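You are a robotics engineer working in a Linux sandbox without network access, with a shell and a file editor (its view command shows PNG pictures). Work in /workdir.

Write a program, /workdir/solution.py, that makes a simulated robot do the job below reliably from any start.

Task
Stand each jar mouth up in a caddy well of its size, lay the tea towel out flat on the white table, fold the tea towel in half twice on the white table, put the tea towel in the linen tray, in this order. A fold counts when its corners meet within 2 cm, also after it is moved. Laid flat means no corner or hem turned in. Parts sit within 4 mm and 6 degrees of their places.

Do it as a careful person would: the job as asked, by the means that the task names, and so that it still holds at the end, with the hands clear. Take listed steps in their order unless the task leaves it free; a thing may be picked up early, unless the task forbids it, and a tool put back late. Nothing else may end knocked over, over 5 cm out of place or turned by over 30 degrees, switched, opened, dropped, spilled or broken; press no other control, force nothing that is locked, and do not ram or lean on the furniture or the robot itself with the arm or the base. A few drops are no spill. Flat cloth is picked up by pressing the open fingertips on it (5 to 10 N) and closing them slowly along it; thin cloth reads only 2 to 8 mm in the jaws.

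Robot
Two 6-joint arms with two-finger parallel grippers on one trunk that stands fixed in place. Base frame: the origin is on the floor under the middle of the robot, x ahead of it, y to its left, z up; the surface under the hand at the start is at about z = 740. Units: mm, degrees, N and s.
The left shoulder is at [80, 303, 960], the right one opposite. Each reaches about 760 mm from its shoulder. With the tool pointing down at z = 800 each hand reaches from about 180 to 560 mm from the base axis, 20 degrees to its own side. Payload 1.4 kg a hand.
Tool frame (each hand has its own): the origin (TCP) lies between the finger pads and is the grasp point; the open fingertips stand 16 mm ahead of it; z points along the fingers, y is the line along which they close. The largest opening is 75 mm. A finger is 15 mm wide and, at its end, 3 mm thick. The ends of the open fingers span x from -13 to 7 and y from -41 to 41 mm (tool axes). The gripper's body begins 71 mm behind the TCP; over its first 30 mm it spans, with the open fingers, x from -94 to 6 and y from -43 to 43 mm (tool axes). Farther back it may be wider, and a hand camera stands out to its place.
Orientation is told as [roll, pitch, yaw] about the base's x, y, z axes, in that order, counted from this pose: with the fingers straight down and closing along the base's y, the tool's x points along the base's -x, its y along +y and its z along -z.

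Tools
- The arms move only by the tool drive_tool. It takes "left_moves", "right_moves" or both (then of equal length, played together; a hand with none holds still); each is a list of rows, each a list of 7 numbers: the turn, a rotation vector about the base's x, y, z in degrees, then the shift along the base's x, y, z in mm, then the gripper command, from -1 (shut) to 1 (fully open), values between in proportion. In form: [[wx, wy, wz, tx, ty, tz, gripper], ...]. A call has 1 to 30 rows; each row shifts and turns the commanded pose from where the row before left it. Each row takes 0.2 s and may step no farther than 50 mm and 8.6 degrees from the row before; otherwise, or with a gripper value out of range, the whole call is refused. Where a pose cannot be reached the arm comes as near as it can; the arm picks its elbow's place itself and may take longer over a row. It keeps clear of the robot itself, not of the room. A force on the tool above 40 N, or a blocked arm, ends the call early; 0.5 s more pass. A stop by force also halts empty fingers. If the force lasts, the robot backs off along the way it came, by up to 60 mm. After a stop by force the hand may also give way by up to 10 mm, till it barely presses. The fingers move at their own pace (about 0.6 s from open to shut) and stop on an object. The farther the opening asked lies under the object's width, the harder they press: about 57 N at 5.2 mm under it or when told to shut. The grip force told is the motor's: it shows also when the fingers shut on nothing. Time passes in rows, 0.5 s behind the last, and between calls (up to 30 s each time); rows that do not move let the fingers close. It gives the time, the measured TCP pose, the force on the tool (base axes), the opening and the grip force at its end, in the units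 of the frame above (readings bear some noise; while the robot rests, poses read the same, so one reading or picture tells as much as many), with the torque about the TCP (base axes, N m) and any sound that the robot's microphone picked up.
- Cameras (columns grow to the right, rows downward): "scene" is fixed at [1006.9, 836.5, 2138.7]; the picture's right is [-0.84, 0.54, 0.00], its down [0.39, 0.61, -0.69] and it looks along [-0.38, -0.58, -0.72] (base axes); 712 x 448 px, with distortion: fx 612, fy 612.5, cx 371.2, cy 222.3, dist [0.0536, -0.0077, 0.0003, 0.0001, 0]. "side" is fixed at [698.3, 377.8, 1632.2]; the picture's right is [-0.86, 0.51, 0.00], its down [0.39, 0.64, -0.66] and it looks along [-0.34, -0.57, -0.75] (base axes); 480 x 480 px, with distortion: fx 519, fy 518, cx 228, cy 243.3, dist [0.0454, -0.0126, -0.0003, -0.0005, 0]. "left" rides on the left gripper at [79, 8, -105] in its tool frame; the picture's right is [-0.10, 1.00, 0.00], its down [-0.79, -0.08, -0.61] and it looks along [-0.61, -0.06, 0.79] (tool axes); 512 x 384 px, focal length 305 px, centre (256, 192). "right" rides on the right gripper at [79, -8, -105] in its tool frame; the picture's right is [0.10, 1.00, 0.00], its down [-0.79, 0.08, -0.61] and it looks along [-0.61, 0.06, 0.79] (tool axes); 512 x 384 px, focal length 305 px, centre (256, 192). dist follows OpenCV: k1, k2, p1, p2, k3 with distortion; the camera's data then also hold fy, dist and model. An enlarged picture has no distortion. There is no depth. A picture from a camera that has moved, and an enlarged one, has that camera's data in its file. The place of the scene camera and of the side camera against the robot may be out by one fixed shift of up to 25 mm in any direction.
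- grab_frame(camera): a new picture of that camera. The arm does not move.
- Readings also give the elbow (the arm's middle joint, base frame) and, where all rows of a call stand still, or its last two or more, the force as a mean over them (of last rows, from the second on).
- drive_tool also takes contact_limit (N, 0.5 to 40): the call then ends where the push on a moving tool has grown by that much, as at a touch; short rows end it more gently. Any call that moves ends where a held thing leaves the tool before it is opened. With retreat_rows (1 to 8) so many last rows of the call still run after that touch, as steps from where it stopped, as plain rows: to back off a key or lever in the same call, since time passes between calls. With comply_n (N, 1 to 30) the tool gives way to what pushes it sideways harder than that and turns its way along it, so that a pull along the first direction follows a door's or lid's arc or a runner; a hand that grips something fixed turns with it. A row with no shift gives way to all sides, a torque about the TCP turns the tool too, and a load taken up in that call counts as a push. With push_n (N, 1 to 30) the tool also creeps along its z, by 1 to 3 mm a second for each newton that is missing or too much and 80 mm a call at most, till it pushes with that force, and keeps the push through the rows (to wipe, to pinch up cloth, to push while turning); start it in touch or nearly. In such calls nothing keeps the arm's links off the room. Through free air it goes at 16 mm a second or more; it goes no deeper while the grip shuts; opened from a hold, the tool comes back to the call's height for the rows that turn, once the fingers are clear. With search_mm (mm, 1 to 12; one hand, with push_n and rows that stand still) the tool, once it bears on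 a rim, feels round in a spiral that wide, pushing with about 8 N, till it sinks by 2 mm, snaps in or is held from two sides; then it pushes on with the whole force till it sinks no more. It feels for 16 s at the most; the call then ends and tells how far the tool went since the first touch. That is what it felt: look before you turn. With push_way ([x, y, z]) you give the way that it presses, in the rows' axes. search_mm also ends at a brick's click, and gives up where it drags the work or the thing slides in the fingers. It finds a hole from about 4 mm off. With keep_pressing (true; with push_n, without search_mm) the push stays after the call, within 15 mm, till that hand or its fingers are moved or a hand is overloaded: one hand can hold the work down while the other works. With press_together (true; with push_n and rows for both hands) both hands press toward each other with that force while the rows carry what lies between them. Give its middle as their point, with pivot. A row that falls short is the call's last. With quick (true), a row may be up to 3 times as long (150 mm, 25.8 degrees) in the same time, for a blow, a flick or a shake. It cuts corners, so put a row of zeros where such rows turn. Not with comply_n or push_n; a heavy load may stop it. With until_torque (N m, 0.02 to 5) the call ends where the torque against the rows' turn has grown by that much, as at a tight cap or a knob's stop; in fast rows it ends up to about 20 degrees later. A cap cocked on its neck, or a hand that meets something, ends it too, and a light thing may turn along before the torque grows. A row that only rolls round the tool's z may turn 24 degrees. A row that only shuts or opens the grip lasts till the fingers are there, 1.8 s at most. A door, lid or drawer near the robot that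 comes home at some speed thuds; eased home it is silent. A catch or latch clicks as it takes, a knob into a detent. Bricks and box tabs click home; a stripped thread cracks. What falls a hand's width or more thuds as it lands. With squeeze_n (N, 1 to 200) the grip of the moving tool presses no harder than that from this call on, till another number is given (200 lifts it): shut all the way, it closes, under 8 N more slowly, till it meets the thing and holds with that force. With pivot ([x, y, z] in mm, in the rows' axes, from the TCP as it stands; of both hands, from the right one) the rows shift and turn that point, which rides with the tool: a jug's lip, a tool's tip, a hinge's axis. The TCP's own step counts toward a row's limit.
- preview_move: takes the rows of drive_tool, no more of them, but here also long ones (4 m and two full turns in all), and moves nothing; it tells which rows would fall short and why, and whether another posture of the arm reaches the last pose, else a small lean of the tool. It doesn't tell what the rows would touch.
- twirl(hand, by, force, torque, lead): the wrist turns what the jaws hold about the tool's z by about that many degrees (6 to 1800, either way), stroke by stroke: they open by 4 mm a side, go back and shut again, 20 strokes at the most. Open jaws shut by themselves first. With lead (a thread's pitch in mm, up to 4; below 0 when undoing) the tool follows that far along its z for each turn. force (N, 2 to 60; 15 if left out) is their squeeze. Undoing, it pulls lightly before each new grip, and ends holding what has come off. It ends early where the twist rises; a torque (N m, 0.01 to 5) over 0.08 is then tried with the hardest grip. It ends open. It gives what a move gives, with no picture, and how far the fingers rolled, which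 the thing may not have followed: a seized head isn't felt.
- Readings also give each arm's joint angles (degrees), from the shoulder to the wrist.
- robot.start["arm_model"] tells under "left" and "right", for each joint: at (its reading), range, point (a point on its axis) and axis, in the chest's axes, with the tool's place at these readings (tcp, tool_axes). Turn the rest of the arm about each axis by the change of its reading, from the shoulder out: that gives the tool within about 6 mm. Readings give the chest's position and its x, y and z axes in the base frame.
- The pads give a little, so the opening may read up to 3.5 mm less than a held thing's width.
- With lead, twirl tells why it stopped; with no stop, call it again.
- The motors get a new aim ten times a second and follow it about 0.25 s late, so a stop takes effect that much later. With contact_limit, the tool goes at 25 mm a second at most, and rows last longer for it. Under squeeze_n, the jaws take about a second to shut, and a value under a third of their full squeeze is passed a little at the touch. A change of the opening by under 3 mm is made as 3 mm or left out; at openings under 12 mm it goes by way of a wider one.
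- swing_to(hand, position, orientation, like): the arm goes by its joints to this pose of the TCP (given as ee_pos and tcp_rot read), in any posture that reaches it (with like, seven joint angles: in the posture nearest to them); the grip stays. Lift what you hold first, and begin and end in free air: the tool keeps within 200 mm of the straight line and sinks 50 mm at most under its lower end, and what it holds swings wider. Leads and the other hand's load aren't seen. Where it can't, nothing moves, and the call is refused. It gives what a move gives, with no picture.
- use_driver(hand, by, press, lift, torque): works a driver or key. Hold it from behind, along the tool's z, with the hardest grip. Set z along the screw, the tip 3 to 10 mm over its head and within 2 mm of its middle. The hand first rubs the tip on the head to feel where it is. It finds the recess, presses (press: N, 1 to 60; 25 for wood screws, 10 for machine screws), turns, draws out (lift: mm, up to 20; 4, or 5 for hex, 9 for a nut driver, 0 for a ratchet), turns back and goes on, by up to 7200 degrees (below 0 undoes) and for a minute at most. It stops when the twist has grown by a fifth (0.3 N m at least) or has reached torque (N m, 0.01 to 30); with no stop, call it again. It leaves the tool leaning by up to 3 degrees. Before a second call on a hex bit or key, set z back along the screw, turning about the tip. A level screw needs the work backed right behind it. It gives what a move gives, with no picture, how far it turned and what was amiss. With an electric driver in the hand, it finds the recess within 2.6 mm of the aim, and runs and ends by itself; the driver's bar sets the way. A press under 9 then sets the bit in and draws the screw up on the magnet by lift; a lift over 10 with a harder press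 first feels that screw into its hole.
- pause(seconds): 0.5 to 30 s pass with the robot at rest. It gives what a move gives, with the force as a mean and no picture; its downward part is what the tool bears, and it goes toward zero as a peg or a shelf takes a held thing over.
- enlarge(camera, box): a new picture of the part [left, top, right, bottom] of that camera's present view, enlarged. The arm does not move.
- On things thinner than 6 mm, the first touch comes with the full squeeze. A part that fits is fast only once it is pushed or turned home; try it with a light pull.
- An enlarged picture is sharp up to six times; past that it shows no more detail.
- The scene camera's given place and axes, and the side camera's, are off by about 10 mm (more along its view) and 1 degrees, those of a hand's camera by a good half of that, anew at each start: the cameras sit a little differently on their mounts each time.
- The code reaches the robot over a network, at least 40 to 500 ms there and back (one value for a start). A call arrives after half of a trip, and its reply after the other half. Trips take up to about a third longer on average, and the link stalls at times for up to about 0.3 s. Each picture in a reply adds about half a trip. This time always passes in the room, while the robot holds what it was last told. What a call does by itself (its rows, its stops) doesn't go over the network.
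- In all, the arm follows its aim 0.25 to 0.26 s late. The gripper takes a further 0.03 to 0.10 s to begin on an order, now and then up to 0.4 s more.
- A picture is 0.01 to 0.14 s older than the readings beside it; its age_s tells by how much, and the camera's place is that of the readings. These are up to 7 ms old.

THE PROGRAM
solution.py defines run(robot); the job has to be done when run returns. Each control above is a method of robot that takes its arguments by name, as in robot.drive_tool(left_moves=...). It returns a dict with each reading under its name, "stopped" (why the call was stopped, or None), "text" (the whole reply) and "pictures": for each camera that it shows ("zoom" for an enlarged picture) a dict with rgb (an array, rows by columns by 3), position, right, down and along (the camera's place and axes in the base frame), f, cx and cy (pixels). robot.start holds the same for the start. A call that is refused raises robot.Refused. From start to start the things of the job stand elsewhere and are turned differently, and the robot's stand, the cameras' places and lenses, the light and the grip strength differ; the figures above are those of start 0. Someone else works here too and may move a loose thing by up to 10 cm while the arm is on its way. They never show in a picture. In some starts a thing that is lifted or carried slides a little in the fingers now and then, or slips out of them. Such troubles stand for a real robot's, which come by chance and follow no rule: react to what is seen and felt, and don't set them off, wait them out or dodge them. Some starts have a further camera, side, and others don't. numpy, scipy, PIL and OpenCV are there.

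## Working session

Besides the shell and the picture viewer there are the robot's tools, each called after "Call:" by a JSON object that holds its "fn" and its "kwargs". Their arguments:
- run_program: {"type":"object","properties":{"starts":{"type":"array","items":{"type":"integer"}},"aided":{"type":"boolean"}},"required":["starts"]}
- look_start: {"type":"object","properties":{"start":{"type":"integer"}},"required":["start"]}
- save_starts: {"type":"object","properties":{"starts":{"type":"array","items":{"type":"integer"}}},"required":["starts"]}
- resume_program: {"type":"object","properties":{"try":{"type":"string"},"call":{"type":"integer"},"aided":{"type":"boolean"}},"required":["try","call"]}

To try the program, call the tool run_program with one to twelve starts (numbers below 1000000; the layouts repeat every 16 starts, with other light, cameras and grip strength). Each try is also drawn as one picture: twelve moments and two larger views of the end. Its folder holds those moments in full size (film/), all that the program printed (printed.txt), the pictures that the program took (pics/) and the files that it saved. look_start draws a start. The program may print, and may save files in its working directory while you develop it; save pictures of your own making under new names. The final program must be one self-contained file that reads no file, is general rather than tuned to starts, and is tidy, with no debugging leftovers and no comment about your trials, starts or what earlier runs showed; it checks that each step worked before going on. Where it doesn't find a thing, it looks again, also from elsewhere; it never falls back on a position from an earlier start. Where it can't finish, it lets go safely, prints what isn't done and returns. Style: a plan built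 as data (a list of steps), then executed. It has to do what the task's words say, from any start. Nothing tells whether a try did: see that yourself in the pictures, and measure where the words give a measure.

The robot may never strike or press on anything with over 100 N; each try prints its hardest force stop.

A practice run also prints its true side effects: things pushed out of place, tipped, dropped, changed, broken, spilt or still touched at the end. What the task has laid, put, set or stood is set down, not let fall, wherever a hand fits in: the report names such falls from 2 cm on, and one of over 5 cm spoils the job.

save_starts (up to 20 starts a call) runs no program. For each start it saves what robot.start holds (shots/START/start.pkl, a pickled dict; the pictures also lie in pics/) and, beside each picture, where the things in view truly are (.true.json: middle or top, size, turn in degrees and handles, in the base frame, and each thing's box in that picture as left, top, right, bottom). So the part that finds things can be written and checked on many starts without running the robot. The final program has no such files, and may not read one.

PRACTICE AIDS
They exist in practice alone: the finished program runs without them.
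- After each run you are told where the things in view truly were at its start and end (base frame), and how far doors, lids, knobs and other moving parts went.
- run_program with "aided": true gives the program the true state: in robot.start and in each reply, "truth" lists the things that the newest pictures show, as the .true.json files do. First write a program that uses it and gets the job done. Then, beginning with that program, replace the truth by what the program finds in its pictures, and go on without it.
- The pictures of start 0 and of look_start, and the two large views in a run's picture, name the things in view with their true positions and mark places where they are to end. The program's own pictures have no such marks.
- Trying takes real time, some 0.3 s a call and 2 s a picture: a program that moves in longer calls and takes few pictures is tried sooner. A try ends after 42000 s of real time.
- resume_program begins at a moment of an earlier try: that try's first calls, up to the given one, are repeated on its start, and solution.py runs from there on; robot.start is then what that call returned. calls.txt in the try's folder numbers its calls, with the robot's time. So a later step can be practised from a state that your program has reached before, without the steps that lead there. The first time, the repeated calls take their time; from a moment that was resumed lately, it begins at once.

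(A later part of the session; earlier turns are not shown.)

```bash
cd /workdir; cat dev/x_full.py; wc -l dev/harness.py dev/jr.py dev/kit3.py dev/kit6.py; cat dev/kit3.py
```

```text
TIME_CAP=5400
class Enough(Exception): pass
def instrument(robot,st):
    if robot.truth: trace_jars(robot,st)
    watch_work(st,'folds')
    old=TowelWork.haul
    def haul(self,choices):
        if time.time()-SPY.t0>TIME_CAP: raise Enough()
        return old(self,choices)
    TowelWork.haul=haul
    trace('better_places',lambda r,*a:[(round(c),m[:2].round(),round(bearing(ax[:,0])/DEG)) for c,m,ax in r] or ...)
    trace('has_moved',lambda r,*a:r or ...,Towel)
    trace('align',lambda r,w,*a:round(w.offset),TowelWork)
def experiment(robot):
    plain=make_plan
    def traced_plan(st):
        instrument(robot,st); plan=plain(st)
        plan=plan[:-1]+[replace(s) for k in range(3) for s in plan[2:-1]]+plan[-1:]
        for k,step in enumerate(plan):
            def action(f=step.action,step=step,k=k):
                say('STEP',step.aim)
                try: f()
                except Trouble as e: say('STEP FAILED',e); raise
                except Enough: raise
                except Exception: print(traceback.format_exc()); raise
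                say('STEP DONE',step.aim,*(state(st) if k>1 else ())); save(st,'step%d'%k)
            step.action=action
            if k>1: step.tries=20
        return plan
    globals()['make_plan']=traced_plan
    try: real_run(robot)
    except Enough: say('ENOUGH')
   43 dev/harness.py
   20 dev/jr.py
   96 dev/kit3.py
    0 dev/kit6.py
  159 total
def towel_truth(st,robot):
    t=robot.known['tea towel']; f=truth_map(st,robot)
    return np.array([f(c) for c in t['own_corners']])
def draw_towel(st,tw,name,true=None,haul=None):
    g=Grid(tw.middle,280,1.25); im=np.dstack([g.merge(tw.views,CLOTH_Z,lambda c:c[...,k]) for k in (2,1,0)])
    im=np.ascontiguousarray(np.clip(im*1.1,0,255).astype(np.uint8)); P=lambda p:tuple(g.to_cells(p).round().astype(int).tolist())
    for p in tw.outline: cv2.circle(im,P(p),0,(0,255,255),1)
    for a,b,al in [(h.start,h.end,h.alignment) for h in tw.hems()]:
        cv2.line(im,P(a),P(b),(0,200,0) if al>.4 else (0,0,255),1); cv2.putText(im,'%.0f %.2f'%(norm(b-a),al),P((a+b)/2-left_of(unit(b-a))*25-[40,0,0]),0,.45,(0,0,0),1)
    if true is not None:
        for k,c in enumerate(true): cv2.circle(im,P(c),3,(255,0,255),-1); cv2.putText(im,'%d:%.0f'%(k,c[2]-740),P(c),0,.45,(255,0,255),1)
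    if haul:
        for p in haul.pulls.values(): u=heading(p.outward[0])*p.kind.opening/2; s=p.track[0]+p.kind.lead*heading(p.outward[0]); cv2.line(im,P(s-u),P(s+u),(0,100,255),3); cv2.line(im,P(p.track[0]),P(p.track[-1]),(0,100,255),1)
    cv2.putText(im,name[:-4],(3,14),0,.5,(0,0,220),1); cv2.imwrite(name,im)
def kind_name(k): return next((n for n,v in globals().items() if isinstance(v,Pinch) and (v.strictness>20 and k.strictness or v.opening,v.lead,v.drop,v.force)==(k.strictness if v.strictness>20 else k.opening,k.lead,k.drop,k.force)),'?').replace('_PINCH','')
def show_haul(h):
    return '%s %s c%.1f gap%.0f turn%.0f '%(type(h).__name__,kind_name(h.pulls[h.arms[0]].kind),h.cost,min(h.mutual_gap,999),h.turn/DEG)+' '.join('%s %s>%s'%(p.arm.name[0],p.track[0,:2].astype(int),p.track[-1,:2].astype(int)) for p in h.pulls.values())
def restore(robot,path):
    import types
    m=types.ModuleType('sol'); sys.modules['sol']=m; m.__dict__.update({k:v for k,v in globals().items() if isinstance(v,type)})
    st,known=pickle.load(open(path,'rb')); st.rig.robot=robot; robot.known={**known,**robot.known}; return st
def take_over(robot,path):
    st=restore(robot,path)
    for a in st.arms: a.take(robot.start); a.opening=a.width; st.rig.resync(a)
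    return st
FILM=[]; CORNERS=[]
def film(st,around,cams,label='',name='film1.png',cols=5):
    for c in cams:
        v=st.look(st.cameras[c.strip('!')]) if c.endswith('!') else st.look(st.cameras[c],around) if c in st.cameras else None
        im=np.zeros((234,312,3),np.uint8)
        if v:
            x=v.rgb[0:255,86:426] if c.endswith('!') else v.rgb; k=min(312/x.shape[1],234/x.shape[0]); x=cv2.resize(x,None,fx=k,fy=k,interpolation=cv2.INTER_AREA)[:234,:312]; im[:x.shape[0],:x.shape[1]]=x[...,::-1]
        cv2.putText(im,f'{label} {c}',(3,14),0,.5,(0,0,220),1); FILM.append(im)
    r=FILM+[0*FILM[0]]*(-len(FILM)%cols); cv2.imwrite(name,np.vstack([np.hstack(r[i:i+cols]) for i in range(0,len(r),cols)]))
def local(c,way): return ((c-c.mean(0))@np.array([way,left_of(way),UP]).T).round().astype(int).tolist()
def gaps(c):
    d=norm(c[:,None]-c); return [int(round(d[i,j])) for i,j in ((0,1),(3,2),(0,3),(1,2),(0,2),(1,3))]
def state(st):
    if not SPY.truth: return ()
    c=towel_truth(st,SPY); return (c-[0,0,740]).round().astype(int).tolist(),gaps(c)
def grips(h): return [(a.name[0],a.width,round(a.grip_force)) for a in h.arms]
def variant():
    n=int(open('/tmp/variant').read()); open('/tmp/variant','w').write(str(n+1)); say('VARIANT',n); return n
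def watch_work(st,filming=True):
    """logging around the real code"""
    def seen(tw,*a,**k):
        tw.tag='t%03d'%SPY.n; c=towel_truth(st,SPY) if SPY.truth else None; draw_towel(st,tw,tw.tag+'.png',c); st.last_towel=tw
        r=tw.tag,'area %.2f seen %.2f rag %.0f'%(tw.area/TOWEL_AREA,tw.share_seen,tw.raggedness),'sides',side_lengths(tw.corners).round()
        if SPY.truth: r+=('true',gaps(c),(c[:,2]-740).round(),'err',norm(tw.corners[:,None,:2]-c[:,:2]).min(0).round(),SPY.known['tea towel'].get('lies_open'))
        lite=Towel.__new__(Towel); lite.__dict__.update({k:v for k,v in tw.__dict__.items() if k in('outline','area','points','middle','footprint','corners')}); lite.stored_hems=tw.hems(); st.lite=lite
        save(st,tw.tag)
        return r
    trace('see_towel',seen)
    def sighted(s,h,arm):
        mark=h.pulls[arm].mark; t=''
        if not mark: return ...
        if SPY.truth: c=towel_truth(st,SPY); t=((c[np.argsort(norm(c-mark.corner))[:2]]-mark.corner)@mark.hems.T).round().tolist()
        return arm.name,(mark.hems@s).round(1),'true corners',t
    trace('sight',sighted,Haul)
    def shot(h,label,cams):
        if filming and not isinstance(h,(Slide,Nudge)) and (filming!='folds' or h.pulls[h.arms[0]].kind.strictness>3): film(st,surroundings(at_height(np.mean([p.track[-1] for p in h.pulls.values()],0),TABLE_Z),190),cams,label)
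    miss=lambda h,arms,k:[(a.tip-a.tip_at(h.posture(a,k))).round().astype(int).tolist() for a in arms]
    trace('pinch',lambda r,h,arms:(shot(h,'shut',[arms[0].name+'!']),miss(h,arms,1),grips(h),*state(st))[1:],Haul)
    trace('clamp',lambda r,h,*a:(grips(h),*state(st)),Haul)
    trace('stretch',lambda r,h,a,b:('span %.0f'%h.span(b),'top %.0f'%(h.arms[0].tip_at(h.paths[h.arms[0]][b])[2]-740),'planned %.0f'%norm(np.subtract(*[p.track[-1] for p in h.pulls.values()])),grips(h)),Spreading)
    trace('carry',lambda r,h:(miss(h,h.arms,-2),grips(h),*state(st)),Haul)
    def wrap_run(C):
        old=C.run
        def run(h,towel):
            say('HAUL',show_haul(h))
            if getattr(towel,'tag',0) and C is not Hooking: draw_towel(st,towel,towel.tag+'.png',towel_truth(st,SPY) if SPY.truth else None,h)
            try: old(h,towel)
            except Trouble as e: say('haul TROUBLE',e); raise
            shot(h,'free',[h.arms[0].name+'!'] if C is Hooking else ['scene'])
            if SPY.truth:
                way=unit(at_height(h.pulls[h.arms[-1]].sweep,0.)+1e-6); c=towel_truth(st,SPY); say('done',*state(st),grips(h) if C is Hooking else '',('local',local(c,way)) if np.ptp(c,axis=0).max()<80 else '')
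        C.run=run
    for C in (Haul,Slide,Nudge,Towing,Hooking,Doubling): wrap_run(C)
    def drawn(K,top,label):
        p,H=K.patch.corner,K.patch.hems; Z=1.5; N=int(101*Z); v=K.view
        im=np.ascontiguousarray(sample(v.rgb,v.project(p+square(np.arange(N)/Z-30)@H),0)[...,::-1]); P=lambda q:tuple(((K.patch.own(q)+30)*Z).round().astype(int).tolist())
        M=np.zeros((N,N),np.uint8); q=((K.patch.own(K.points)+30)*Z).round().astype(int).clip(0,N-1); M[q[:,1],q[:,0]]=1
        cv2.drawContours(im,cv2.findContours(M,cv2.RETR_EXTERNAL,cv2.CHAIN_APPROX_NONE)[0],-1,(0,255,255),1)
        for h in top.hems: cv2.line(im,P(top.corner),P(top.corner+25*h),(0,0,255),1)
        t=''
        if SPY.truth:
            c=towel_truth(st,SPY); near=[k for k in np.argsort(c[:,2]) if norm(c[k]-p)<70]
            for k in near: cv2.circle(im,P(c[k]),2,(255,0,255),-1)
            t=' '.join('c%d%s'%(k,K.patch.own(c[k]).round().astype(int).tolist()) for k in near)
        cv2.putText(im,'%d %s'%(SPY.n,label),(2,11),0,.4,(0,0,220),1); CORNERS.append(im)
        r=CORNERS+[0*im]*(-len(CORNERS)%10); cv2.imwrite('corners.png',np.vstack([np.hstack(r[i:i+10]) for i in range(0,len(r),10)]))
        return '%s at %s top %s true %s'%(label,p[:2].round(),K.patch.own(top.corner).round(),t)
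    trace('single_layer',lambda r,K:drawn(K,r[0],'f%.1f'%r[1]),Corner)
    gen=Corner.ledges; Corner.ledges=lambda K:list(gen(K))
    trace('ledges',lambda r,K:drawn(K,r[0].top,'%.0f@%d %.0f@%d n%.0f'%(r[0].width,r[0].place,r[1].width,r[1].place,K.notch)),Corner)
    trace('send',lambda r,*a,**k:r and r[:150] or ...,Rig)
```

```bash
cd /workdir; python3 dev/t91.py 075 076 091 092 2>&1 | cut -c1-170 | head -120; diff dev/old/src_2200/74_towel_steps.py src/74_towel_steps.py | grep -n -A22 "plough\|peel" | head -70
```

```text
076_start33 Doubling HOOK c20.1 gap47 turn4 l [479  53]>[566  65] r [456 -59]>[548 -74] ids [2, 3, 1, 0]
   start   160  -4  1 |  147   4 11 | -142   3  1 | -165  -3  2 |
   pinch   145 -13  1 |  132  -5 11 | -137  30  2 | -160  27 41 |
   done    146 -11  1 |  131  -4 12 | -143  -4  1 | -162 -28 17 |
   pinch   148  12  1 |  135  17 11 | -139  -2  1 | -160 -17 16 |
   final    18  -8  3 |    3  -3  1 |  -18  21  4 |   -4  -9 26 | (outward, inward) [40, 16, 27, 47, 32, 33]
076_start34 Doubling HOOK c18.6 gap49 turn0 l [492  31]>[571  76] r [476 -84]>[553 -60] ids [2, 3, 1, 0]
   start   156   4  1 |  153  -4  5 | -154   5  1 | -155  -5  6 |
   pinch   145  -2  1 |  144  -9  4 | -138  16  1 | -156  27  9 |
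   done    145  -2  1 |  142  -9  3 | -154  -5  1 | -150   4  5 |
   pinch   144  27  1 |  141  25  3 | -154   2  1 | -144  11  9 |
   final     6  -4  2 |   -7  -2  1 |   16  13  3 |  -15  -7 11 | (outward, inward) [39, 12, 14, 20, 23, 28]
076_start37 Doubling HOOK c23.0 gap45 turn5 l [457 -90]>[531  11] r [ 432 -200]>[ 513 -123] ids [0, 1, 3, 2]
   start   158   2  1 |  136  -2 10 | -133   7  6 | -161  -7  1 |
   pinch   155   0  1 |  135  -5  8 | -132  29  9 | -155  21  9 |
   done    147  -6  1 |  122 -10  8 | -142  11 11 | -157   1  8 |
   pinch   153   5  1 |  124   5  8 | -141  13  8 | -158   8  7 |
   final    24 -15 12 |  -23 -17  1 |  -12  23 12 |   11   9 13 | (outward, inward) [48, 26, 51, 44, 26, 42]
076_start38 Doubling HOOK c19.0 gap47 turn8 l [488 -25]>[571  77] r [ 457 -136]>[553 -58] ids [3, 2, 0, 1]
   start   149  -8 13 |  159   8 15 | -159  -1  5 | -149   1  5 |
   pinch   142 -15 11 |  150   2 14 | -147  26 13 | -139  26 14 |
   done    130 -18 12 |  141  -2 13 | -151 -17  6 | -144   0 20 |
    [518 1124s r2049 c101] haul TROUBLE the fingers do not catch the towel
076_start38 Doubling HOOK c17.4 gap45 turn11 l [477 -22]>[571  81] r [ 442 -129]>[553 -62] ids [3, 2, 0, 1]
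   start   136  -8 12 |  147   8 13 | -145  -8  6 | -138   8 20 |
   pinch   139  -2 11 |  147  14 13 | -150  34 16 | -146  35 32 |
   done    126  -6 12 |  135   9 13 | -138 -28  1 | -129 -23 13 |
   pinch   125  10 15 |  131  25 16 | -136 -28  1 | -133 -20 10 |
   final    -7 -10  3 |  -10  -5  1 |   20   3  1 |   -4  12  9 | (outward, inward) [27, 6, 30, 21, 31, 24]
076_start40 Doubling HOOK c17.3 gap42 turn11 l [467 -25]>[570  69] r [ 432 -131]>[552 -63] ids [2, 3, 1, 0]
   start   144  -5  1 |  133   5 19 | -109  36  1 | -168 -36  7 |
   pinch   144  -5  1 |  112  -8 19 | -106  33  1 | -159  -2 26 |
   done    150  -1  1 |  104  -9 16 |  -94  44  1 | -183 -10 10 |
   pinch   147  21  1 |  106   8 15 |  -92  49  1 | -186   3 12 |
   final   -24  42  1 |  -33 -102  4 |   23 112 19 |   34 -53 13 | (outward, inward) [166, 145, 83, 86, 113, 222]
076_start47 Doubling HOOK c21.4 gap43 turn9 l [440 -79]>[569  75] r [ 402 -204]>[551 -66] ids [0, 1, 3, 2]
   start   155 -18  1 |  145  18  4 | -150 -15  1 | -150  15 11 |
    [404 1039s r1617 c123] haul TROUBLE a move fell short: right hand out of reach, approached
076_start47 Doubling HOOK c21.6 gap45 turn9 l [440 -79]>[569  75] r [ 404 -204]>[551 -67] ids [0, 1, 3, 2]
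   start   155 -18  1 |  145  18  4 | -150 -15  1 | -150  15 11 |
   pinch   142 -27  1 |  138  14  3 | -158  17  7 | -149  20 24 |
   done    134 -27  1 |  133  14  3 | -138 -12  1 | -151  11 23 |
   pinch   137 -19  1 |  127  28  3 | -142 -10  1 | -140  28 34 |
   final   -17 -44  5 |   -5  27  2 |    2 -21  2 |   20  38 16 | (outward, inward) [72, 65, 29, 31, 91, 49]
076_start47 Doubling HOOK c19.6 gap43 turn11 l [460 -57]>[570  69] r [ 424 -161]>[552 -61] ids [2, 3, 1, 0]
   start   151   9  8 |  147  -9 18 | -147   1 22 | -151  -1 14 |
   pinch   152  11  7 |  148  -9 18 | -144  21 40 | -151  18 26 |
   done    148   9  6 |  137 -10 22 | -148  -9 30 | -151 -28  5 |
   pinch   143  37  6 |  140  13 20 | -152   1 25 | -151 -28  3 |
   final    18   1  2 |   13   6  1 |  -10  13 35 |  -21 -20 26 | (outward, inward) [36, 6, 50, 44, 51, 41]
092_start69 Doubling HOOK c19.4 gap31 turn-5 r [480 -56]>[573 -79] l [454  56]>[555  51] ids [3, 2, 0, 1]
   start   147   2 11 |  151  -2 16 | -150   0  1 | -148   0  3 |
   pinch   140  -3 11 |  144  -5 16 | -145  26  9 | -130  10 26 |
   clamp   141  -4 10 |  144  -7 15 | -158  -8 11 | -111  21 52 |
   done    141  -4 10 |  144  -7 15 | -159  -7 12 | -135  53 21 |
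   pinch   141   8 11 |  139  11 16 | -161  -6  5 | -154 -11  1 |
   final   -44  27  3 |  -48 -70  1 |  106  83  5 |  -14 -40  1 | (outward, inward) [173, 97, 161, 46, 218, 73]
092_start69 Doubling HOOK c21.9 gap51 turn6 l [466 -65]>[537  36] r [ 438 -183]>[ 519 -102] ids [2, 3, 1, 0]
   start   156 -10  1 |  137  10  1 | -134 -10 18 | -159  10  1 |
   pinch   155 -13  1 |  136   8  1 | -144  18 21 | -156  14 21 |
   clamp   143 -15  1 |  130   4  1 | -136  12 55 | -148   9 53 |
   done    143 -15  1 |  130   4  1 | -120 -23  2 | -148 -16  1 |
   pinch   142   6  6 |  128  13  1 | -135 -16  3 | -160  -4  1 |
   final    -7 -12  1 |  -11   1 15 |   -5   8 27 |   23   3 24 | (outward, inward) [28, 19, 35, 33, 40, 16]
092_start70 Doubling HOOK c18.9 gap47 turn8 r [504 -11]>[566 -75] l [504  97]>[548  49] ids [0, 1, 3, 2]
   start   138  -1  1 |  144   1  2 | -134  20  1 | -148 -20 20 |
   pinch   142   1  1 |  149   3  1 | -120  15  6 | -144  14 23 |
   clamp   143   3  1 |  130  -4  1 | -132   6 34 | -143  11 60 |
   done    143   3  1 |  130  -4  1 | -135 -16  1 | -150 -34 16 |
   pinch   151  29  1 |  140  25  2 | -135  -8  1 | -152 -24 10 |
   final    17 -10  5 |   -5 -14  2 |   -9  23  4 |   -2   1 16 | (outward, inward) [22, 26, 42, 20, 24, 37]
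64:<     plough = [*[(entry, -80, 30)] * 2, (entry, -72, 3), (entry, 10, 3), (0.6 * entry, 6, 2), (0, 0, 0), (0, 0, 0)]
65:<     peel = [(15, 52, 0), (15, 48, 12), *[(23, 30, 55)] * 3, (21, 30, 45), (17, 36, DOUBLE_CORNER_PINCH.drop)]
66:<     outward = np.full(len(peel), bearing(-inward))
67----
68->     """The pulls that bring a hook to the start of its own, under the edge that the helper lifts beside it."""
69->     along, inward = hook.mark.hems
70->     axes, middle = np.array([along, inward, UP]), (hook.track[0] - hook.mark.corner) @ along
71:>     plough = [*[(5, -100, 45)] * 2, (-25, -72, 3), (-25, 10, 3), (-15, 6, 2), (0, 0, 0), (0, 0, 0)]
72:>     peel = [(0, 52, 0), (0, 48, 12), *[(2, 30, 55)] * 3, (0, 30, 45), (-3, 36, DOUBLE_EDGE_PINCH.drop)]
73:>     beside, outward = at_height(hook.mark.corner, TABLE_Z) + (middle - 75) * along, np.full(len(peel), bearing(-inward))
74-225c232
75:<             Pull(helper, DOUBLE_CORNER_PINCH, corner + peel @ axes, outward, 12 * UP - 10 * along, replace(hook.mark, spot=(26, 26)))]
76----
77:>             Pull(helper, DOUBLE_EDGE_PINCH, beside + peel @ axes, outward, 12 * UP, replace(hook.mark, spot=(middle - 75, 26)))]
78-248,250c255,257
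79-<     top, pin = ledge.top, min(ledge.width - 5, 26)
80-<     spot = top.corner + [NUDGE.opening / 2 + 1.5 - pin, ledge.place] @ top.hems - layers * LAYER / 2 * UP
81-<     pull = partial(Pull, kind=replace(NUDGE, cant=1.5 * DEG * layers), track=np.array([spot] * 2), sweep=10 * UP,
82----
83->     top, pin, opening = ledge.top, min(ledge.width - 5, 26), min(NUDGE.parting + 1.3 * ledge.width, NUDGE.opening)
84->     spot = top.corner + [opening / 2 + 1.5 - pin, ledge.place] @ top.hems - layers * LAYER / 2 * UP
85->     pull = partial(Pull, kind=replace(NUDGE, opening=opening, cant=layers * LAYER / 2 / opening), track=np.array([spot] * 2), sweep=10 * UP,
86-260c267
87-<     start, end = edge - 35 * front, at_height(tray.middle, TRAY_FLOOR) + (oblong.half[0] - 12) * way
88----
89->     start, end = edge - 44 * front, at_height(tray.middle, TRAY_FLOOR) + (oblong.half[0] - 22) * way
90-264c271
91-<     track[0] += 40 * front
92----
93->     track[:2] += np.outer([49, SCOOP.depth], front)
94-290,291c297,298
95-<         spots = [(-70, 0), (55, 0), (55, 100), (-45, 140), (-110, 70), (-200, 80), (-200, -40), (-290, 80), (-290, -40)]
96-<         edge, crease, beside, corner, entry, *hand = np.moveaxis(placed(spots * np.array([1, -hook.side])), -2, 0)
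97----
98->         spots = [(-70, 0), (55, 0), (55, 100), (-45, 80), (-110, 30), (-200, 50), (-200, -40), (-290, 50), (-290, -40)]
99:>         edge, crease, beside, peel, entry, *hand = np.moveaxis(placed(spots * np.array([1, -hook.side])), -2, 0)
100-294,295c301,302
101-<                      + far_cost(helper, crease, beside - crease, 545) + far_cost(helper, corner, inward, 510)
102-<                      + sum(reach_cost(station.room, helper, point) for point in (crease, corner)) + 3 * np.exp((30 - room_for_hand) / 20))
103----
104:>                      + far_cost(helper, crease, beside - crease, 545) + far_cost(helper, peel, inward, 510)
105:>                      + sum(reach_cost(station.room, helper, point) for point in (crease, peel)) + 3 * np.exp((30 - room_for_hand) / 20))
106-310c317
107-<         spokes = heading(headings) * (radius + 5 * np.sign(np.arange(len(turns))))[:, None]
108----
109->         spokes = heading(headings) * (radius + (5 + 4 * len(oblong.creases)) * np.sign(np.arange(len(turns))))[:, None]
110-434,435c441,442
111-<             corners = self.oblong.loose_corners(station.room.floor(self.oblong.middle))
112-<             ledges = [ledge for corner in corners for ledge in see_corner(station, corner).ledges()]
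113----
114->             corners = [see_corner(station, patch) for patch in self.oblong.loose_corners(station.room.floor(self.oblong.middle))]
115->             ledges = [ledge for corner in corners for ledge in corner.ledges()]
116-438a446,447
117->             if max(corner.notch for corner in corners) > NOTCHED:
118->                 break
119-441c450
120-<             elif self.is_folded(shape) and widest.width < 21:
121----
122->             elif self.is_folded(shape) and widest.width < 18:
```

```bash
cd /workdir; python3 dev/t96.py 094 2>&1 | cut -c1-200 | head -120
```

```text
start82 248 sides [390, 308, 387, 303] diag 495 493 z [8, 1, 1, 15] top [0, 3] grip off [3, 9] c1.0 gap51 turn-1 r [ 
      pinch moved [[22, -7], [-14, 0], [20, -2], [-14, 2]] -3, 0, 9], [-2, -4, 8 ['2.9', '2.6']
       out -22 in   3 z  8/ 1 | out -35 in   0 z 15/ 1  sides [312, 209, 318, 210]  L 29@16 -0@12 n2 c2/3 L 25@12 3@12 n3 c1/0
       out -24 in   2 z  8/ 1 | out -22 in   0 z 15/ 1  sides [314, 211, 312, 203]  L 19@12 -0@12 n1 c2/3 L 29@16 2@12 n1 c1/0
       out -16 in   4 z 11/ 1 | out -25 in   0 z 15/ 1  sides [301, 206, 315, 208]  L 21@12 -0@12 n2 c2/3 L 20@12 3@12 n1 c1/0
       out -18 in   1 z 11/ 1 | out -19 in   8 z 18/ 1  sides [307, 205, 314, 191]  L 9@12 -0@12 n1 c2/3 L 19@16 0@12 n2 c1/0
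       out -13 in   4 z 16/ 1 | out -21 in   8 z 18/ 1  sides [304, 199, 311, 198]  L 11@12 -0@12 n1 c2/3 L 12@12 -0@12 n1 c1/0
       out -11 in   8 z 18/ 1 | out -23 in   6 z 18/ 1  sides [307, 196, 305, 197]  L 10@12 -0@12 n1 c2/3 L 9@12 -0@12 n2 c1/0
       out -13 in   6 z 18/ 1 | out -14 in   9 z 18/ 1  sides [306, 195, 318, 190]  L 5@12 -0@12 n1 c2/3 L 47@16 -0@12 n1 c1/0 FAILED
start82 565 sides [381, 311, 380, 308] diag 495 486 z [1, 4, 6, 1] top [1, 2] grip off [8, 2] c1.0 gap56 turn3 r [ 4
      pinch moved [[23, 0], [-9, 0], [24, 3], [-12, 3]] -1, 0, 9], [-2, 2, 5 ['2.9', '2.6']
       out -33 in   2 z  7/ 7 | out -26 in  -4 z 11/14  sides [297, 212, 320, 212]  L 24@24 3@12 n8 c2/3 L 23@12 2@12 n1 c0/1
       out -34 in   2 z  6/ 8 | out -12 in  -8 z  8/14  sides [296, 213, 320, 202]  L 14@20 3@12 n12 c2/3 L 25@12 2@12 n1 c1/0
       out -14 in   2 z  7/ 7 | out -16 in  -9 z  9/14  sides [302, 197, 322, 208]  L 18@28 -0@12 n12 c2/3 L 17@20 2@12 n1 c0/1
       out -23 in   0 z  6/ 7 | out   0 in -15 z  8/ 8  sides [309, 203, 321, 196]  L 11@28 -0@12 n17 c2/3 L 25@12 1@12 n1 c1/0
       out -17 in   2 z  5/ 7 | out -10 in -12 z  7/14  sides [304, 205, 309, 211]  L 24@28 0@12 n14 c2/3 L 52@12 1@12 n1 c1/0 FAILED
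start82 919 sides [383, 306, 382, 299] diag 498 477 z [7, 8, 1, 7] top [1, 2] grip off [10, 10] c1.0 gap46 turn-5 r [4
      pinch moved [[18, 1], [-15, -1], [29, -5], [-23, -14]] -4, -1, 7], [-3, 4, 7 ['3.1', '2.9']
       out  28 in  16 z 13/ 5 | out -38 in -38 z  2/ 1  sides [178, 315, 178, 310]  L 23@40 -0@12 n30 c3/2 L 30@12 10@12 n1 c0/1 FAILED

start83 502 sides [376, 305, 383, 305] diag 479 495 z [10, 1, 6, 9] top [0, 3] grip off [2, 9] c1.4 gap49 turn4 r [ 5
      pinch moved [[34, -17], [-23, 4], [22, -12], [-28, 9]] -2, -2, 6], [1, 0, 9 ['2.7', '2.7']
       out  -1 in   0 z 13/11 | out -12 in  -3 z 14/ 1  sides [312, 197, 310, 192]  L 10@16 -0@12 n3 c2/3 L 14@20 6@12 n14 c1/0
       out   4 in   4 z 17/13 | out -12 in  -3 z 14/ 1  sides [308, 196, 313, 198]  L 10@20 -0@12 n2 c2/3 L 43@24 4@12 n13 c1/0
       out   5 in   3 z 16/13 | out -12 in  -4 z 14/ 1  sides [305, 193, 314, 195]  L 11@24 1@12 n7 c2/3 L 8@24 10@20 n18 c1/0
       out   5 in   3 z 17/14 | out -13 in  -5 z 13/ 1  sides [184, 309, 201, 309] 
start83 887 sides [387, 309, 388, 309] diag 494 496 z [19, 1, 9, 9] top [1, 2] grip off [12, 9] c1.3 gap61 turn-2 r [ 
      pinch moved [[21, 0], [-17, 7], [19, 0], [-20, 0]] 1, 1, 6], [-7, 1, 5 ['2.7', '2.7']
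       out -18 in  -9 z  1/ 1 | out   5 in  17 z 12/ 4  sides [200, 304, 182, 322]  L -0@12 15@16 n1 c3/2 L 16@24 -0@12 n10 c0/1
start84 847 sides [392, 293, 381, 310] diag 501 478 z [1, 1, 4, 10] top [0, 3] grip off [7, 12] c1.4 gap60 turn2 r [ 4
      pinch moved [[34, -10], [-24, -10], [13, -8], [-25, 4]] -1, 5, 7], [6, -5, 13 ['2.8', '8.4']
       out  -7 in -20 z 13/17 | out  -6 in  10 z 13/ 1  sides [315, 199, 308, 186]  L 4@12 10@12 n1 c2/3 L 9@20 1@12 n9 c0/1
       out  -2 in -11 z 15/16 | out -10 in   7 z 13/ 1  sides [314, 192, 303, 186]  L 5@12 4@12 n1 c2/3 L 6@28 0@12 n2 c0/1 FAILED

start85 529 sides [372, 310, 385, 306] diag 491 485 z [1, 1, 7, 9] top [1, 2] grip off [9, 10] c2.4 gap24 turn-1 r [ 
      pinch moved [[25, -8], [-14, 2], [28, -8], [-22, -5]] -5, -2, 6], [1, -4, 7 ['2.8', '2.1']
       out   0 in  21 z  3/ 6 | out -13 in -16 z  7/ 1  sides [192, 306, 190, 315]  L 8@36 -0@12 n10 c3/2 L 35@12 15@12 n1 c1/0
       out  12 in  23 z  1/ 8 | out -13 in -16 z  7/ 1  sides [311, 191, 311, 189]  L 34@16 13@12 n11 c1/0 L 8@36 -0@12 n1 c3/2
       out  23 in  23 z  1/10 | out -12 in -17 z  7/ 1  sides [312, 193, 310, 188]  L -0@12 23@32 n20 c1/0 L 8@36 -0@12 n11 c3/2
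       out  17 in  12 z  1/ 5 | out  -9 in -14 z  9/ 1  sides [307, 198, 307, 179]  L -0@12 12@32 n14 c1/0 L 5@32 -0@12 n3 c3/2
       out  14 in   5 z  1/ 4 | out  -3 in  -7 z  9/ 1  sides [306, 195, 308, 179]  L -0@12 50@28 n3 c1/0 L 1@12 1@12 n1 c3/2 FAILED
start85 753 sides [381, 308, 381, 304] diag 493 483 z [1, 8, 6, 6] top [1, 2] grip off [11, 10] c2.2 gap25 turn1 r [ 4
      pinch moved [[23, -8], [-20, 0], [49, -8], [-25, -5]] 0, -2, 7], [0, -1, 9 ['2.6', '3.3']
       out  -3 in  12 z 13/ 1 | out -12 in  -8 z  9/ 2  sides [185, 309, 188, 309]  L 12@24 -0@12 n9 c3/2 L 6@12 10@20 n1 c0/1
       out  -3 in  12 z 13/ 1 | out  -6 in  -6 z  7/ 1  sides [188, 303, 188, 307]  L 4@16 -0@12 n5 c3/2 L 6@12 6@12 n1 c0/1
       out   4 in  11 z 13/ 1 | out   9 in  -4 z  7/ 1  sides [307, 186, 299, 173] 
start85 950 sides [388, 309, 387, 300] diag 497 488 z [5, 1, 12, 3] top [1, 2] grip off [15, 12] c2.5 gap23 turn-1 r [ 
      pinch moved [[23, 0], [-28, 8], [23, -1], [-30, -6]] -2, 0, 4], [-2, -1, 12 ['2.8', '3.1']
       out -20 in  -2 z  3/ 1 | out  -7 in   6 z 13/ 1  sides [188, 309, 184, 313]  L 8@16 -0@12 n1 c3/2 L 20@12 0@12 n2 c0/1
start86 234 sides [388, 311, 394, 303] diag 499 495 z [10, 4, 1, 1] top [0, 3] grip off [5, 5] c1.1 gap47 turn2 r [ 4
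      pinch moved [[33, -13], [-19, 0], [16, -4], [-22, 1]] 3, 0, 7], [4, -1, 9 ['2.8', '2.8']
       out  -7 in -11 z  7/ 1 | out   9 in  10 z  2/ 2  sides [325, 191, 303, 206]  L 1@12 12@16 n9 c2/3 L 7@28 1@12 n1 c1/0
       out  12 in   3 z  6/ 1 | out   8 in  -3 z  3/ 1  sides [189, 306, 201, 303]  L -0@12 3@20 n2 c1/0 L -0@12 2@12 n1 c2/3
       out -14 in   5 z  6/ 1 | out  -8 in  -2 z  3/ 1  sides [315, 190, 308, 178] 

start87 356 sides [389, 311, 382, 314] diag 492 501 z [1, 1, 9, 1] top [0, 3] grip off [7, 7] c1.0 gap52 turn3 r [46
      pinch moved [[25, -4], [-15, 14], [15, -1], [-32, 17]] 1, 4, 10], [-3, 1, 11 ['2.7', '2.7']
       out -22 in -12 z  5/11 | out -14 in   7 z  3/ 1  sides [317, 214, 313, 194]  L 13@12 5@12 n2 c2/3 L 30@24 2@12 n7 c0/1
       out -19 in  -5 z 11/ 7 | out -15 in   5 z  3/ 1  sides [311, 210, 318, 197]  L 14@12 6@12 n1 c2/3 L 22@20 1@12 n3 c1/0
       out -18 in  -5 z 14/10 | out -16 in   5 z  3/ 1  sides [204, 311, 199, 308]  L 20@24 2@12 n4 c1/0 L 14@12 4@12 n1 c2/3
       out -19 in  -6 z 10/10 | out -15 in   4 z  3/ 1  sides [203, 311, 194, 317]  L 22@28 3@12 n1 c1/0 L 14@12 6@12 n1 c2/3 FAILED

start88 439 sides [389, 305, 385, 308] diag 495 491 z [1, 9, 12, 1] top [1, 2] grip off [13, 14] c1.1 gap107 turn-0 r [
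      pinch moved [[15, 0], [-17, 5], [20, 2], [-35, 8]] 5, -1, 7], [-6, -5, 9 ['2.6', '2.4']
       out   8 in   7 z 11/ 7 | out   3 in  -3 z 13/ 3  sides [197, 318, 183, 310]  L -0@12 2@16 n6 c0/1 L -0@12 -0@12 n3 c3/2
       out   8 in  12 z 11/ 7 | out  -1 in  -2 z 14/ 4  sides [194, 316, 180, 304] 
start88 841 sides [391, 308, 371, 314] diag 499 484 z [1, 3, 9, 1] top [0, 3] grip off [6, 12] c1.0 gap103 turn0 r [ 
      pinch moved [[21, 5], [-16, 3], [13, 5], [-12, -4]] -1, 2, 6], [-3, 4, 3 ['2.9', '3.1']
       out  33 in -54 z 14/ 2 | out   4 in  22 z  1/ 1  sides [323, 196, 326, 181]  L -0@12 0@12 n1 c1/0 L -0@12 20@16 n2 c3/2

start90 522 sides [390, 309, 388, 308] diag 502 490 z [1, 10, 1, 7] top [0, 3] grip off [8, 12] c1.1 gap58 turn1 r [ 4
      pinch moved [[31, -4], [-24, 2], [24, 0], [-32, 8]] 3, 2, 9], [-4, 1, 2 ['2.6', '2.6']
       out  15 in -34 z  3/ 1 | out -17 in  10 z 11/ 2  sides [316, 194, 308, 190]  L 13@12 9@12 n2 c2/3 L -0@12 -0@12 n3 c1/0
       out  16 in -33 z  3/ 1 | out  -7 in   9 z  9/ 2  sides [306, 196, 313, 189]  L 6@12 9@12 n1 c2/3 L -0@12 -0@12 n2 c1/0 FAILED
```

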